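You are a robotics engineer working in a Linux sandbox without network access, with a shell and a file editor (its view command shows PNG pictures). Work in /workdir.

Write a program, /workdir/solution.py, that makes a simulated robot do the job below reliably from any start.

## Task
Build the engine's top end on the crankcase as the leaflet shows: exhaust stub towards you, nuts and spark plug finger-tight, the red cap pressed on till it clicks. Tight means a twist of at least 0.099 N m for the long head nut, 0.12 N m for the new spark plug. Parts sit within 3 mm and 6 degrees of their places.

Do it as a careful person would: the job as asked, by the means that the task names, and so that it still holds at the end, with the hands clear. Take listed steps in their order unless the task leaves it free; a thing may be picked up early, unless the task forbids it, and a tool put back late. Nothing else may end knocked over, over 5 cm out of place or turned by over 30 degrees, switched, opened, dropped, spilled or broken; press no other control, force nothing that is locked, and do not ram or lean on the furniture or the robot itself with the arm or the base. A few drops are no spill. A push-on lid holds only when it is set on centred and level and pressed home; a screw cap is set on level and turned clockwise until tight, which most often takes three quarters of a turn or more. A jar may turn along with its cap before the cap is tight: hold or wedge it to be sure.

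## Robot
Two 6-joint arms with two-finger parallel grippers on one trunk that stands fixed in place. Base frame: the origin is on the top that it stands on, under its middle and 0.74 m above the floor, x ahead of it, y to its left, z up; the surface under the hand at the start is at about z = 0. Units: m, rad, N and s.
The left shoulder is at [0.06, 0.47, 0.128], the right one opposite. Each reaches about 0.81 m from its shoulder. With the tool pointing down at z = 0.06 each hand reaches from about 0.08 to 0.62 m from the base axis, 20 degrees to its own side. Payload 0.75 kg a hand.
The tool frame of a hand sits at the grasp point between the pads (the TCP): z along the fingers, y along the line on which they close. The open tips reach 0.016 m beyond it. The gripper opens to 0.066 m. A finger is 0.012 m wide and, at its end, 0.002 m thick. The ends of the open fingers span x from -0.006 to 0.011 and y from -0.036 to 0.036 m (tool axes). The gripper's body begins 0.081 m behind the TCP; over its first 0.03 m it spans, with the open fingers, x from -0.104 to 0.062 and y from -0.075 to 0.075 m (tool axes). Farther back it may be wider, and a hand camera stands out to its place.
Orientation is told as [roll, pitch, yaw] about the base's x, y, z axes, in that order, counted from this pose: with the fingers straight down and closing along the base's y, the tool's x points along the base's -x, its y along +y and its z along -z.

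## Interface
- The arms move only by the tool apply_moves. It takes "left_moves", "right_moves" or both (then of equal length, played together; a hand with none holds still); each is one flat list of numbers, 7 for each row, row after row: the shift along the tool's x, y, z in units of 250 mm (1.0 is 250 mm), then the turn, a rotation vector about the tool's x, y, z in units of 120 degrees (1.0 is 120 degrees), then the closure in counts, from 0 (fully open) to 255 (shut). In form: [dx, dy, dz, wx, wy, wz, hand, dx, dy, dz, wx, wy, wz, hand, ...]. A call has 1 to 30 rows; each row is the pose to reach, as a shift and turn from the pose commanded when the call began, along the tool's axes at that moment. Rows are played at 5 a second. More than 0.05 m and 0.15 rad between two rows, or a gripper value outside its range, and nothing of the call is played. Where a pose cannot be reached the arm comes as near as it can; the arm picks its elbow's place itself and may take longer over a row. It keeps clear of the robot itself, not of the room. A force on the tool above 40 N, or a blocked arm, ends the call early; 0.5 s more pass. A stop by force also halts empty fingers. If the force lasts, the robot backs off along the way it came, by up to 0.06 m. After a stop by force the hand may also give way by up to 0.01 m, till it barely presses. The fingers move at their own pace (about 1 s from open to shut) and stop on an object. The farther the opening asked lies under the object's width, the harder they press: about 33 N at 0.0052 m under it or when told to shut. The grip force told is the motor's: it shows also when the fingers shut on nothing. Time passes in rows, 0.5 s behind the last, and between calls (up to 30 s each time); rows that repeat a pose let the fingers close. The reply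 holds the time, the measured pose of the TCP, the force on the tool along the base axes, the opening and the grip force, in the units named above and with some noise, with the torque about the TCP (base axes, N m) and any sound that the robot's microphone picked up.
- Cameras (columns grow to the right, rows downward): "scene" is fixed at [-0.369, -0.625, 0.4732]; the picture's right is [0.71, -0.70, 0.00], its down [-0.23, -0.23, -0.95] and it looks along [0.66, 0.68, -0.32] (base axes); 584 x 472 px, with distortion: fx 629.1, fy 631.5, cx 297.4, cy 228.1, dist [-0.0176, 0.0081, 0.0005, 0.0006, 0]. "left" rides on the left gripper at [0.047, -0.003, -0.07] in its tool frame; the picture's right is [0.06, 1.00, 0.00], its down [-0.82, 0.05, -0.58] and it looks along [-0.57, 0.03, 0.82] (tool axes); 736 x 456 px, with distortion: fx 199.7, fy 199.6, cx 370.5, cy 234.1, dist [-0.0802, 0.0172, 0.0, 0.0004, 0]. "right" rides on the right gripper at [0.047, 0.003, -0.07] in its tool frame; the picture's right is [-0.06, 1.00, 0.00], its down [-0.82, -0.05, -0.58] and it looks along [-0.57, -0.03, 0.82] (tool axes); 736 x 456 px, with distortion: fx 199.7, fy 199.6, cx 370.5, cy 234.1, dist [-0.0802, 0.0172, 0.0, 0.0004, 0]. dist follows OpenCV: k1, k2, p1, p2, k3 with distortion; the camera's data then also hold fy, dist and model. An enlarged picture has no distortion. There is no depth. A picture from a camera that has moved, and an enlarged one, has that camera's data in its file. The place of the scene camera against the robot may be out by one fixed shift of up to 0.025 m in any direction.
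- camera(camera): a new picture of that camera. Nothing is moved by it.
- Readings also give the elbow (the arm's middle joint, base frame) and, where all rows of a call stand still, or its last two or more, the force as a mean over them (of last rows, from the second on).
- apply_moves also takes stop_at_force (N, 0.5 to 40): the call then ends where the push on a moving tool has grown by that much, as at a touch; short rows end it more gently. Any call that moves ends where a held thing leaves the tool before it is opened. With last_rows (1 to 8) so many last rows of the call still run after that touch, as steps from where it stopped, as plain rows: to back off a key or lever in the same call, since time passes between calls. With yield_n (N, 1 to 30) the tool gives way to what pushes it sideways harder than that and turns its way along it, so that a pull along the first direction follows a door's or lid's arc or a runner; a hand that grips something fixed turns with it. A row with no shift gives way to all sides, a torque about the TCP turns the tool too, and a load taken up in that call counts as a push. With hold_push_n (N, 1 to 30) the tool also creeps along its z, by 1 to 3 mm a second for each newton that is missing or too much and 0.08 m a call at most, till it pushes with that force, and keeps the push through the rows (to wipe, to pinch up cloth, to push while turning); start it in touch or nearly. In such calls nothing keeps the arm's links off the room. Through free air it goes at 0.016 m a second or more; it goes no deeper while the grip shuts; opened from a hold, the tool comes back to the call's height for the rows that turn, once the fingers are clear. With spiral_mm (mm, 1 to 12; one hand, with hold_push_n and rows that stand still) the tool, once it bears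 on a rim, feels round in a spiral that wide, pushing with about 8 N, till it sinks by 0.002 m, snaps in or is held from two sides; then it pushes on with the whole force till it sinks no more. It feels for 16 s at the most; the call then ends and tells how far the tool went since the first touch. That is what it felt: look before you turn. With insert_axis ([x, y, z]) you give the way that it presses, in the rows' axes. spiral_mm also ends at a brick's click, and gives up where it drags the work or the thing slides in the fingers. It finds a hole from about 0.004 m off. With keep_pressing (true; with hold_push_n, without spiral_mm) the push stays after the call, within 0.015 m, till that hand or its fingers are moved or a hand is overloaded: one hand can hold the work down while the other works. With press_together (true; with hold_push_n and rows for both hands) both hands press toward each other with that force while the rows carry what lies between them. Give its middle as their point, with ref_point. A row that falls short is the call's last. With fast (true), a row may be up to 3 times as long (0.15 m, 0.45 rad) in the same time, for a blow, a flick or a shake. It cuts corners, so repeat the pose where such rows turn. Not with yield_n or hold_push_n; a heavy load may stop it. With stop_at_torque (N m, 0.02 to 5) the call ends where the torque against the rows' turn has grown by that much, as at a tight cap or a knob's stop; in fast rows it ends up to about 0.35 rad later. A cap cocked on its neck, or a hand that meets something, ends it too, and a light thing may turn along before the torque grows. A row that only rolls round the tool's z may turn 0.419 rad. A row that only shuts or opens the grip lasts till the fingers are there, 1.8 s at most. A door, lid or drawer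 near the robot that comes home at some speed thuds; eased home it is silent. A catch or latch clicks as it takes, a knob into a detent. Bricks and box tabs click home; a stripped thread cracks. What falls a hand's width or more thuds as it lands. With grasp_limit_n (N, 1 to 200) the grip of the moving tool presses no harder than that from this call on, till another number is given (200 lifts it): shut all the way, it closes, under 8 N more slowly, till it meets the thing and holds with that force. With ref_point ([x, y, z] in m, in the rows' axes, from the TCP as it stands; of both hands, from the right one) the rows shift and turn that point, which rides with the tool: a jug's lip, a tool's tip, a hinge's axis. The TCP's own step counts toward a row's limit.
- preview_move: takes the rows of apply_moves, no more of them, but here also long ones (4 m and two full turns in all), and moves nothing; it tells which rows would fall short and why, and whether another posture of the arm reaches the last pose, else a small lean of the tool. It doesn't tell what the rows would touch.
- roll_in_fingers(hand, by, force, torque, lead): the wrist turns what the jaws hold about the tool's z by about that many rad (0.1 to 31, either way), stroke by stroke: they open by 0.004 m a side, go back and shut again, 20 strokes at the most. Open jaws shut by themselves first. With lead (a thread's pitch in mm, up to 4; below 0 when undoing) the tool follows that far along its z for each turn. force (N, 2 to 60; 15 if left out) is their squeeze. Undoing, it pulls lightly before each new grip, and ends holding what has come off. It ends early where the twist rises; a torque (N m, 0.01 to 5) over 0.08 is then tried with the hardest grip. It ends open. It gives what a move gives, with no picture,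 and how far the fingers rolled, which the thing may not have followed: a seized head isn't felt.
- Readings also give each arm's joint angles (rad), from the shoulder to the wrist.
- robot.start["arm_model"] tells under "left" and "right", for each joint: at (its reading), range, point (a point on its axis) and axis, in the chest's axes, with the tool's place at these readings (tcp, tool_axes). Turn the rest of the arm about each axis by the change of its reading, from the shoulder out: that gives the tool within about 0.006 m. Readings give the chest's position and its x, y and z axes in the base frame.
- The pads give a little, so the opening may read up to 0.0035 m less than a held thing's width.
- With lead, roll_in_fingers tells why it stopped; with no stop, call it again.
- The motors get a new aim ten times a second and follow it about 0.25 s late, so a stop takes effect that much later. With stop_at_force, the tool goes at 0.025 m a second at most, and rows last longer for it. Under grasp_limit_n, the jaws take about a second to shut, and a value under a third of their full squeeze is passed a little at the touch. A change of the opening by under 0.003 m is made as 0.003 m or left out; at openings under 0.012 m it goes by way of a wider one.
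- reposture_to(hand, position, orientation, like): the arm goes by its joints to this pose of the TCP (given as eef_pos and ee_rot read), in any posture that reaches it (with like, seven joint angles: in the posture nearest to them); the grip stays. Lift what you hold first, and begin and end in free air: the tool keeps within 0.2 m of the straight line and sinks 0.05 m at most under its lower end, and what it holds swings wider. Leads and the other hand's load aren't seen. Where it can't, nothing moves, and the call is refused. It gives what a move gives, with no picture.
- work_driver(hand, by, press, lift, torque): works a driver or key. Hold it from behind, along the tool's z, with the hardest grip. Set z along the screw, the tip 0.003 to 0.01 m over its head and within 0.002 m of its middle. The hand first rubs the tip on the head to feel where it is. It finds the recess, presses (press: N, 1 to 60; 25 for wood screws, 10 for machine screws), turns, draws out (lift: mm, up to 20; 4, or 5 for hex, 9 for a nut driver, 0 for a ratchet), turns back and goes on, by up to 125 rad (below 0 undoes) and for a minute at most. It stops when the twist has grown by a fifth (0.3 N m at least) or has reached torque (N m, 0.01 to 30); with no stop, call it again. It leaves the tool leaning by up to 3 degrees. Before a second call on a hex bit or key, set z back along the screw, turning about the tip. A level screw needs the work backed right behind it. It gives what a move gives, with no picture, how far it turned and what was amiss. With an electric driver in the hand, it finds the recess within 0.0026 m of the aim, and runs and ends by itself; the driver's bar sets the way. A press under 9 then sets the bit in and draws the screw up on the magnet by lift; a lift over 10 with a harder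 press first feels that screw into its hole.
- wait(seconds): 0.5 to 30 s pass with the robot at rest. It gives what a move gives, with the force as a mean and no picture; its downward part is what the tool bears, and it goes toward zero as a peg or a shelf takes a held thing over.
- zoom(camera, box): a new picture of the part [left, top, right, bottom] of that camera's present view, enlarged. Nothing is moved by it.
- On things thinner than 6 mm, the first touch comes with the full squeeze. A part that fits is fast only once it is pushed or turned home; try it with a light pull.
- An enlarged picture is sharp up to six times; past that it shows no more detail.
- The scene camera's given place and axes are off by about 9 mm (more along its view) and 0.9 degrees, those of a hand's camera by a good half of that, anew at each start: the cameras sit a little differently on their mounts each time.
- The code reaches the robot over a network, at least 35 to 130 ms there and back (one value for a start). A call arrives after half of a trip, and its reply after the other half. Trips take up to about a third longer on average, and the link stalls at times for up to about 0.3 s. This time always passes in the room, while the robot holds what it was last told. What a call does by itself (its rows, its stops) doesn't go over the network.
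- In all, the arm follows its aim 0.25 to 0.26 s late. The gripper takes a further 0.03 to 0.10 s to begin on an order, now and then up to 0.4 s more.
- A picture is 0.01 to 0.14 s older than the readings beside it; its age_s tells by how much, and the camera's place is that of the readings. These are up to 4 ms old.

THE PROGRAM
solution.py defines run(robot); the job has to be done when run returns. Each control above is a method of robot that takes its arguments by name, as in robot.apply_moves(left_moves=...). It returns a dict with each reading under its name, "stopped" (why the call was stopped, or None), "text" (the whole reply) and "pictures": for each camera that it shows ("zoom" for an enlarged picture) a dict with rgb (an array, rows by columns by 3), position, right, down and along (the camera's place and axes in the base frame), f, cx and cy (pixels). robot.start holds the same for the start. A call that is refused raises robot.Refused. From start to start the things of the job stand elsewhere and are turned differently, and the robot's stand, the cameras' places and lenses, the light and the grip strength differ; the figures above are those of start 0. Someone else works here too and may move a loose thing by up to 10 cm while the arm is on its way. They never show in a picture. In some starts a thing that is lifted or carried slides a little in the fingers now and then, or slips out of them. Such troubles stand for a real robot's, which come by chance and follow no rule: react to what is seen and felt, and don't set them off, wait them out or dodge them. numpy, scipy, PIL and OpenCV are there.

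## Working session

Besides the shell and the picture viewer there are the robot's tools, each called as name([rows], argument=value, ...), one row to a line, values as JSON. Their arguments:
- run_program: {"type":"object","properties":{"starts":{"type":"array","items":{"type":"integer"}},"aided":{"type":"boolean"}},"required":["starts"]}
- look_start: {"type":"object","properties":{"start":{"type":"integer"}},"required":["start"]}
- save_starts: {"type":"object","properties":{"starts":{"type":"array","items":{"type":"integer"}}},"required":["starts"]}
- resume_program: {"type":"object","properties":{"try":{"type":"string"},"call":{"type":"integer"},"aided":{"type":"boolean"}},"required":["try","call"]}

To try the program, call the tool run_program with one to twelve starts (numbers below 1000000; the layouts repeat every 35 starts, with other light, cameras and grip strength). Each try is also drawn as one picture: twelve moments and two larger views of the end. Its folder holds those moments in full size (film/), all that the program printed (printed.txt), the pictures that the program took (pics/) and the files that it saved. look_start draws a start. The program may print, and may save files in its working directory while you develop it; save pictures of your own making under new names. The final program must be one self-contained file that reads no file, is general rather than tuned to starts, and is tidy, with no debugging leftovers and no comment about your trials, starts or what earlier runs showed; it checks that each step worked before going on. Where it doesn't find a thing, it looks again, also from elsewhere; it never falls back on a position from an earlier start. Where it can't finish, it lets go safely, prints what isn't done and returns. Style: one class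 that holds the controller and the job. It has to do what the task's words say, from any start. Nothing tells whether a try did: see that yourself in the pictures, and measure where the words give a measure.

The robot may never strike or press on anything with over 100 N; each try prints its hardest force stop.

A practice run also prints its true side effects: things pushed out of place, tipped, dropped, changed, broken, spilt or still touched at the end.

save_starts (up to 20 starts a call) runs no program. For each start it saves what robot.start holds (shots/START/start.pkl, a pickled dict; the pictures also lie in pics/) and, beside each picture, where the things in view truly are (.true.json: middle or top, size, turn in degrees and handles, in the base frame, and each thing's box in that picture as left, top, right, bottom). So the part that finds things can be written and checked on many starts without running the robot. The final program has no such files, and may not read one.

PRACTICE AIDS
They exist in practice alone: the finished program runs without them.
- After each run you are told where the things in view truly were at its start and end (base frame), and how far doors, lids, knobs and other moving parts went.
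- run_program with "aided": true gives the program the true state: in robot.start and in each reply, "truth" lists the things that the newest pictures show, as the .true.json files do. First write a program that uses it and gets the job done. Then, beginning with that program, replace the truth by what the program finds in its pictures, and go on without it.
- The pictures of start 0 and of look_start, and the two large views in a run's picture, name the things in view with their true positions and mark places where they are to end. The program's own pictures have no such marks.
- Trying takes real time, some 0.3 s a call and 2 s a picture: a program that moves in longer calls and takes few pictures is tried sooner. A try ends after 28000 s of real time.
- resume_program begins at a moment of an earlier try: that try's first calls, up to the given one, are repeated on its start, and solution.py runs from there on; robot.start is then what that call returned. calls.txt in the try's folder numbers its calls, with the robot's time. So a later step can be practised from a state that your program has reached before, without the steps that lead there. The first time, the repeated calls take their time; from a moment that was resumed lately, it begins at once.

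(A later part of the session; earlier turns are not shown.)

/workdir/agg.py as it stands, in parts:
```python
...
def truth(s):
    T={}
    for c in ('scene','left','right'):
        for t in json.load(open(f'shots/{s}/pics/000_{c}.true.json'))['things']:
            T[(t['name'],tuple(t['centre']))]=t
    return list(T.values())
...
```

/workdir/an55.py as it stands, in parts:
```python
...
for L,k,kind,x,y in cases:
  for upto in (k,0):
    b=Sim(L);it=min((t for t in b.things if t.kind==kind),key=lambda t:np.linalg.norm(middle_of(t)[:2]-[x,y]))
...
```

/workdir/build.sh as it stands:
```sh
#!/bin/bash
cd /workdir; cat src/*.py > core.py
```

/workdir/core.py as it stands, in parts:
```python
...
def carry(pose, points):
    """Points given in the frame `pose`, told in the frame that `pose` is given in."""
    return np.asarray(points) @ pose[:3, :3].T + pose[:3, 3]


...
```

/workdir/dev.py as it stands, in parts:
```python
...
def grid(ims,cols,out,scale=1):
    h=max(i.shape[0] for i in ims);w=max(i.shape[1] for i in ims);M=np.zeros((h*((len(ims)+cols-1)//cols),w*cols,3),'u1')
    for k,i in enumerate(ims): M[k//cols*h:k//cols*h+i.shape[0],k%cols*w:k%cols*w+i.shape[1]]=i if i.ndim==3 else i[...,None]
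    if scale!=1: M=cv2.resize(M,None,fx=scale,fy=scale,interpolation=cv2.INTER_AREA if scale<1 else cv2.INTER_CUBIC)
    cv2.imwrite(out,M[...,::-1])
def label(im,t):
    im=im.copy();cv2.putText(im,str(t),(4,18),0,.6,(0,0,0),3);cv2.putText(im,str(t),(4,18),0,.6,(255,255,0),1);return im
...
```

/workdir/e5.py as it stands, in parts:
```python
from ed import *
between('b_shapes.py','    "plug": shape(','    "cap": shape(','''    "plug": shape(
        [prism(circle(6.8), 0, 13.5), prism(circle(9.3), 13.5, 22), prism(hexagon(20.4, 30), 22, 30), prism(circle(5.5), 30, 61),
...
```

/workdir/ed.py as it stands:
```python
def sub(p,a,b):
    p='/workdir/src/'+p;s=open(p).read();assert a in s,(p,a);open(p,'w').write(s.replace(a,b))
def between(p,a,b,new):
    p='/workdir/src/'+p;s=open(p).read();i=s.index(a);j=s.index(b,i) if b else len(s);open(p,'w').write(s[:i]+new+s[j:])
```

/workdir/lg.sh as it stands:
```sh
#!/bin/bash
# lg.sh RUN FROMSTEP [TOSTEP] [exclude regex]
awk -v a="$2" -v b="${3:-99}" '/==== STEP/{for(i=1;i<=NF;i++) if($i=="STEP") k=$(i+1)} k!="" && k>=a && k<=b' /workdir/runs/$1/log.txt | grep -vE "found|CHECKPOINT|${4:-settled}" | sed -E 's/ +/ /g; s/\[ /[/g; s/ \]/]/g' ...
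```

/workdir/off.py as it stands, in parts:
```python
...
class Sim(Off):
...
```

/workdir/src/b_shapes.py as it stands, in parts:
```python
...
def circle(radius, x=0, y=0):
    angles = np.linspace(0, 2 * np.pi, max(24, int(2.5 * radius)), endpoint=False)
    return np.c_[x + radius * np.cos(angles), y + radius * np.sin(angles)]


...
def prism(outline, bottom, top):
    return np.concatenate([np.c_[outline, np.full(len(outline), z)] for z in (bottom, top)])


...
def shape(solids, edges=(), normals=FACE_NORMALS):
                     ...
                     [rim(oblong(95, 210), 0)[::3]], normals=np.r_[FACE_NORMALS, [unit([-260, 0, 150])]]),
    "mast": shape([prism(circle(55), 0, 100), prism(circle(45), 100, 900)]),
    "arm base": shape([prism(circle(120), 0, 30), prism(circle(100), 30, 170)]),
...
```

View /workdir/v/a.png

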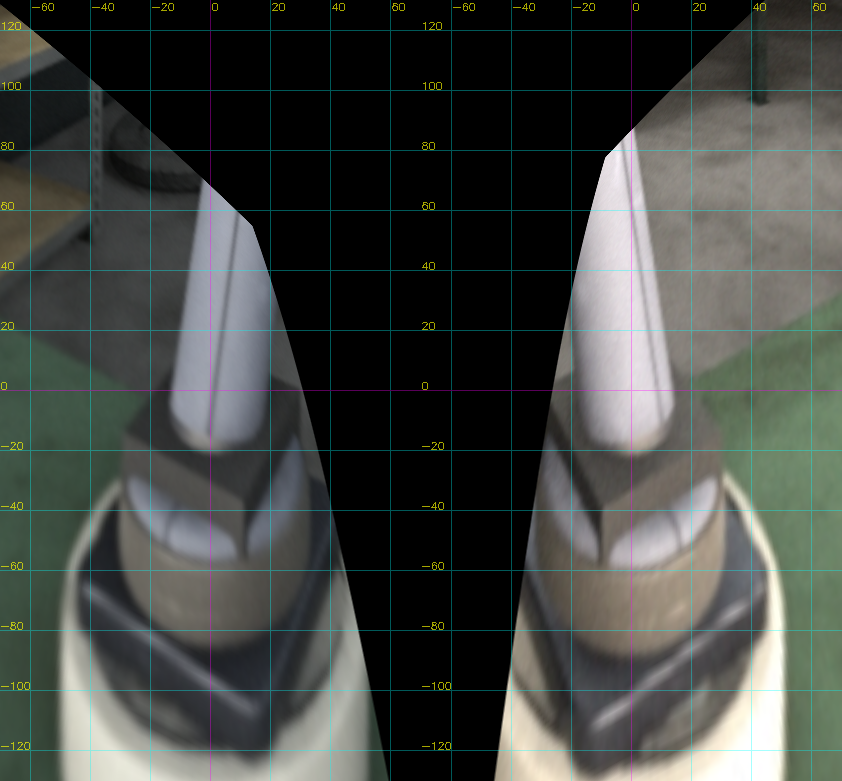

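```bash
cd /workdir; cat > e6.py <<'E'
from ed import *
sub('b_shapes.py','shape([prism(circle(55), 0, 100), prism(circle(45), 100, 900)])','shape([prism(circle(55), 0, 55), prism(circle(40), 55, 110), prism(circle(27), 110, 900)])')
E
python e6.py; ./build.sh; cat agg.py | head -20; python - <<'E'
import agg,numpy as np
for L in (13,26,8):
    T=agg.truth(L);print(L,[(t['name'].split()[-1] if isinstance(t,dict) else t[0],*np.round((t.get('middle') if isinstance(t,dict) else t[1]),3).tolist()) for t in (T.values() if isinstance(T,dict) else T) if any(k in str(t) for k in ('nut','dowel'))])
E
sed -i 's/for upto in (k,0):/for upto in (k,2):/' an55.py; python an55.py | cut -c1-130
```

```text
import json,pickle,numpy as np
def truth(s):
    T={}
    for c in ('scene','left','right'):
        for t in json.load(open(f'shots/{s}/pics/000_{c}.true.json'))['things']:
            T[(t['name'],tuple(t['centre']))]=t
    return list(T.values())
if __name__=='__main__':
  import collections
  by=collections.defaultdict(list)
  for s in range(35):
    st=pickle.load(open(f'shots/{s}/start.pkl','rb'))
    T=truth(s)
    for t in T: by[t['name']].append((s,t))
    p=st['pictures']
    print(s,np.round(p['scene']['position'],2),round(p['scene']['f']),p['scene']['rgb'].shape[:2],round(p['left']['f']),round(p['right']['f']),p['left']['rgb'].shape[:2],np.round(st['left_eef_pos'],2),np.round(st['right_eef_pos'],2),np.round(st['arm_model']['left']['point'][1],2),np.round(st['chest position'],3),len(T))
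  for k,v in by.items():
    c=np.array([t['centre'] for s,t in v])
    print(k,len(v),c.min(0),c.max(0),set(tuple(t['size']) for s,t in v),collections.Counter(t['tilt'] for s,t in v),collections.Counter(tuple(t['foot_top_z']) for s,t in v))
  print(st.keys(), p['left'].keys())
3 head 7 0.0 [0. 0. 1.] 36 4 2 [(10.5, 'barrel', 10.5, 'head gasket', True), (10.5, 'barrel', 10.5, 'head gasket', True)]
3 head 2 0.0 [0. 0. 1.] 36 6 4 [(17.4, 'floor', 17.5, 'crankcase', True), (17.4, 'floor', 17.5, 'crankcase', True)]
7 nut 12 1.09 [-0.46  0.89 -0.  ] 179 0 0 [(-7.4, 'cap', -7.4, 'crankcase', False), (-7.8, 'cap', -6.2, 'crankcase', False)]
7 nut 2 1.09 [-0.46  0.89 -0.  ] 179 2 2 [(1.9, 'floor', 1.9, 'crankcase', True), (1.9, 'floor', 1.9, 'crankcase', True)]
9 nut 15 0.79 [-0.31  0.95 -0.01] 166 2 0 [(0.6, 'floor', 4.1, 'crankcase', False), (0.6, 'floor', 4.1, 'crankcase', False)]
9 nut 2 0.79 [-0.31  0.95 -0.01] 166 6 5 [(1.4, 'floor', 3.3, 'mast', True), (1.4, 'floor', 3.3, 'mast', True)]
13 nut 14 0.87 [-0.99  0.16  0.  ] 92 0 0 [(-2.9, 'arm base', 0.7, 'floor', False), (-4.3, 'arm base', -1.0, 'floor', False)]
13 nut 2 0.87 [-0.99  0.16  0.  ] 92 0 0 [(-2.9, 'arm base', 0.7, 'floor', False), (-4.3, 'arm base', -1.0, 'floor', False)]
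22 nut 13 0.86 [-0.98  0.22  0.  ] 204 1 0 [(0.6, 'floor', 1.0, 'mast', False), (-0.6, 'crankcase', 0.0, 'barrel', False)]
22 nut 2 0.86 [-0.98  0.22  0.  ] 204 7 4 [(2.5, 'floor', 5.5, 'crankcase', True), (2.5, 'floor', 5.5, 'crankcase', True)]
26 dowel 1 0.78 [1.   0.04 0.  ] 96 0 0 [(-2.9, 'floor', -2.5, 'foreign', False), (-3.0, 'foreign', -2.3, 'floor', False)]
26 dowel 2 0.78 [1.   0.04 0.  ] 96 0 0 [(-2.9, 'floor', -2.5, 'foreign', False), (-3.0, 'foreign', -2.3, 'floor', False)]
33 nut 15 0.93 [0.75 0.66 0.01] 196 8 6 [(1.5, 'floor', 5.0, 'mast', True), (1.5, 'floor', 5.0, 'mast', True)]
33 nut 2 0.93 [0.75 0.66 0.01] 196 18 20 [(2.3, 'floor', 11.1, 'crankcase', True), (2.3, 'floor', 11.1, 'crankcase', True)]
8 dowel 5 0.64 [0. 0. 1.] 150 0 0 [(-2.5, 'nut', -2.5, 'board', False), (-2.5, 'nut', -2.5, 'board', False)]
8 dowel 2 0.64 [0. 0. 1.] 150 0 0 [(-2.5, 'nut', -2.5, 'board', False), (-2.5, 'nut', -2.5, 'board', False)]
8 plug 16 0.89 [ 0.79 -0.6   0.1 ] 128 0 0 [(-4.2, 'barrel', -0.5, 'crankcase', False), (-4.2, 'barrel', -0.5, 'crankcase', False)
8 plug 2 0.89 [ 0.79 -0.6   0.1 ] 128 0 2 [(0.3, 'crankcase', 3.4, 'mast', True), (0.3, 'crankcase', 3.4, 'mast', True)]
10 nut 14 0.88 [0.28 0.96 0.  ] 138 0 0 [(-2.0, 'floor', -0.4, 'crankcase', False), (-2.6, 'floor', -0.7, 'crankcase', False)]
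10 nut 2 0.88 [0.28 0.96 0.  ] 138 2 2 [(1.4, 'crankcase', 2.0, 'floor', True), (1.4, 'crankcase', 2.0, 'floor', True)]
14 dowel 5 0.56 [ 1.    0.03 -0.  ] 180 1 1 [(1.0, 'floor', 2.8, 'crankcase', True), (-0.6, 'floor', 1.7, 'crankcase', False)]
14 dowel 2 0.56 [ 1.    0.03 -0.  ] 180 5 5 [(1.3, 'crankcase', 2.4, 'floor', True), (1.3, 'crankcase', 2.4, 'floor', True)]
14 nut 12 0.89 [0.68 0.73 0.  ] 192 5 3 [(1.8, 'floor', 14.3, 'mast', True), (1.3, 'head', 1.3, 'floor', True)]
14 nut 2 0.89 [0.68 0.73 0.  ] 192 17 15 [(3.0, 'floor', 9.7, 'crankcase', True), (3.0, 'floor', 9.7, 'crankcase', True)]
14 cap 17 1.04 [-0.97  0.22 -0.  ] 204 2 2 [(1.1, 'floor', 6.0, 'head', True), (1.1, 'floor', 6.0, 'head', True)]
14 cap 2 1.04 [-0.97  0.22 -0.  ] 204 14 10 [(4.2, 'crankcase', 4.2, 'floor', True), (4.2, 'crankcase', 4.2, 'floor', True)]Traceback (most recent call last):
  File "<stdin>", line 3, in <module>
    return _wrapfunc(a, 'round', decimals=decimals, out=out)
    return _wrapit(obj, method, *args, **kwds)
    result = getattr(arr, method)(*args, **kwds)
TypeError: unsupported operand type(s) for *: 'NoneType' and 'float'
```

```bash
cd /workdir; python - <<'E'
import agg,numpy as np
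for L in (13,26,8):
    print(L,[(t['name'].split()[-1],*t['centre']) for t in agg.truth(L) if any(k in t['name'] for k in ('nut','dowel'))])
print(sorted((round(float(np.hypot(t['centre'][0]-.06,abs(t['centre'][1])-.47)),3),L,t['name'].split()[-1]) for L in range(35) for t in agg.truth(L))[:6])
E
cat > an58.py <<'E'
from off import *
def plot(L):
    b=Sim(L);c=.0015;im=np.full((480,760,3),40,'u1')
    for t in b.things:
        col={'nut':(255,255,0),'dowel':(255,0,255),'foreign':(0,120,255),'plug':(255,255,255),'cap':(255,0,0)}.get(t.kind,(130,130,130))
        for s in t.shape.solids:
            p=carry(t.pose,s);cv2.polylines(im,[cv2.convexHull(np.int32(np.c_[(.58-p[:,1])/c,(.66-p[:,0])/c]))],True,col,1)
    return label(im,L)
grid([plot(L) for L in (13,26,8,7)],2,'v/a.png',.8)
E
python an58.py
```

```text
13 [('dowel', 0.22, -0.043, 0.007), ('dowel', 0.338, 0.134, 0.007), ('dowel', 0.381, -0.401, 0.007), ('dowel', 0.07, -0.307, 0.007), ('nut', 0.454, -0.034, 0.007), ('nut', 0.241, 0.094, 0.007), ('nut', 0.157, -0.067, 0.007), ('nut', 0.139, -0.361, 0.007)]
26 [('dowel', 0.222, 0.184, 0.005), ('dowel', 0.186, -0.036, 0.007), ('dowel', 0.518, -0.112, 0.007), ('dowel', 0.191, 0.107, 0.007), ('nut', 0.354, -0.124, 0.011), ('nut', 0.484, -0.026, 0.007), ('nut', 0.272, -0.188, 0.007), ('nut', 0.097, -0.073, 0.007)]
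8 [('dowel', 0.414, -0.154, 0.007), ('dowel', 0.448, -0.191, 0.007), ('dowel', 0.511, -0.178, 0.007), ('dowel', 0.143, -0.236, 0.007), ('nut', 0.343, 0.036, 0.007), ('nut', 0.31, -0.31, 0.007), ('nut', 0.4, -0.24, 0.011), ('nut', 0.396, -0.029, 0.007)]
[(0.135, 13, 'nut'), (0.154, 5, 'dowel'), (0.159, 14, 'nut'), (0.163, 13, 'dowel'), (0.165, 8, 'gasket'), (0.165, 16, 'gasket')]
```

View /workdir/v/a.png

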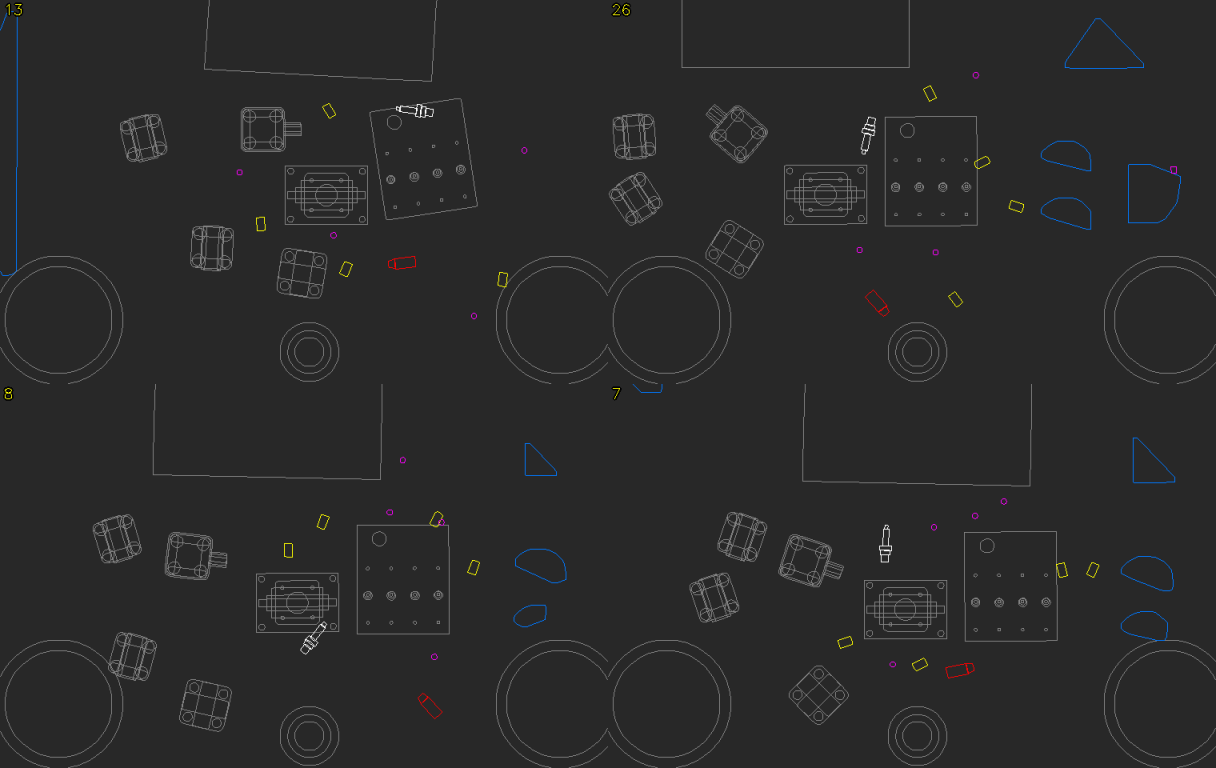

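```bash
cd /workdir
grep -hE "over seat" runs/02[4-7]_start*/log.txt | awk '{ $1="";$2="";$3="";$4=""; print}' | sed 's/  */ /g' | awk '{k=$1; if($2=="gasket") k=$1"_"$2; a[k]=a[k]" "$NF; if($(NF-1)=="False") a[k]=a[k]"?"} END{for(k in a) print k":"a[k]}'
grep -hE "examine" runs/02[4-7]_start*/log.txt | python -c "
import sys,re,collections
D=collections.defaultdict(list)
for l in sys.stdin:
    m=re.search(r'examine (.*?) \[(.*?)\]',l);D[m[1]].append(max(eval(m[2]+',')))
for k in D: print(k,sorted(D[k])[:14],len(D[k]))"
grep -hE "look (dowel|nut|washer|plug|cap)" runs/027_start*/log.txt | python -c "
import sys,re,collections,numpy as np
D=collections.defaultdict(list)
for l in sys.stdin:
    m=re.search(r'look (.*?) \[(.*?)\]',l);v=eval(m[2]+',');D[m[1],len(v)].append(max(v))
for k in sorted(D): print(k,np.percentile(D[k],[0,10,50]).round(2),len(D[k]))"; W=130 ./lg.sh 027_start0 6 6 | tail -9
```

```text
barrel: -0.6 -0.5 -0.0 0.3 0.3
cap: 0.5 0.7
dowel: 0.9 -0.4 0.3 -0.7 1.1 -0.6 2.4 2.0 2.4 1.1 -1.4 3.7 0.9 1.2 0.9 0.1 0.1 -0.2 0.0 1.1 2.6 2.2 2.8
nut: 1.7 0.3 0.2 8.7 -2.8 2.2 1.0? 1.0?
washer: -0.9 -1.4 -0.3 -1.5 2.4 0.4 0.2 -1.1 0.2 -0.3 -1.2 0.1 1.0 1.4 1.1 -0.8
base_gasket: 3.5 -0.6 -0.9 3.3 -0.6 -0.4
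plug: 0.4
head: -0.1 -0.2 6.0 5.5 5.9 6.8 5.9 5.4 6.9 -1.2 -0.7 -0.3
head_gasket: -1.4 -1.3 -1.1 4.9 -0.4
dowel [0.04, 0.22, 0.29, 0.35, 0.41, 0.42, 0.44, 0.45, 0.47, 0.47, 0.5, 0.51, 0.54, 0.55] 36
base gasket [0.11, 0.29, 0.34, 0.35, 0.36, 0.36, 0.36, 0.77, 0.79, 0.79, 0.83, 0.85, 0.85, 0.86] 14
barrel [0.51, 0.52, 0.54, 0.55, 0.6, 0.6, 0.61, 0.61] 8
head gasket [0.66, 0.71, 0.72, 0.79, 0.8, 0.84] 6
head [0.13, 0.49, 0.49, 0.51, 0.55, 0.64, 0.66] 7
washer [0.2, 0.21, 0.59, 0.6, 0.62, 0.66, 0.66, 0.66, 0.67, 0.68, 0.7, 0.7, 0.71, 0.73] 18
nut [0.4, 0.46, 0.46, 0.47, 0.47, 0.48, 0.48, 0.49, 0.49, 0.52, 0.54, 0.54, 0.57, 0.57] 35
plug [0.35, 0.4, 0.51, 0.58] 4
cap [0.83, 0.84, 0.84] 3
('cap', 1) [0.68 0.69 0.71] 3
('cap', 2) [0.58 0.58 0.58] 1
('cap', 4) [0.54 0.56 0.62] 2
('dowel', 1) [0.32 0.64 0.71] 51
('dowel', 2) [0.66 0.67 0.73] 23
('dowel', 4) [0.32 0.66 0.78] 32
('nut', 1) [0.51 0.55 0.65] 59
('nut', 2) [0.15 0.17 0.21] 5
('nut', 4) [0.61 0.68 0.82] 22
('plug', 1) [0.43 0.44 0.54] 6
('plug', 4) [0.62 0.63 0.65] 3
('washer', 1) [0.71 0.73 0.8 ] 24
('washer', 2) [0.71 0.73 0.78] 8
('washer', 4) [0.79 0.8  0.81] 16
[539 p121] look head gasket [0.81] [0.1 0.2 -0.2 0. 0. 4.3]
[540 p121] closed 0.0157 [-0.2 -0.1 1.1 -0.4 0. -7.1]
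[543 p122] look head gasket [0.77, 0.31, 0.75, 0.56] [0.3 0.3 -2.2 25.3 53.6 10.2]
[544 p123] studs 0.58 [1.3 -0.6 0.6 -1.3 -2. 2.]
[549 p124] look head gasket [0.78, 0.36, 0.76, 0.59] [0.3 0.4 -2.2 25.8 52.6 10.9]
[552 p124] lowered [0.4 -0.5 1.6] [5.6, -14.7, 5.7]
[557 p125] studs 0.5 [0.6 -0.6 -0.3 -0. -0.4 -0.6]
[558 p126] look head gasket [0.36, 0.32] [1.7 -0.5 3.9 -16.2 14.9 3.6]
[558 p126] over seat head gasket True 4.9
```

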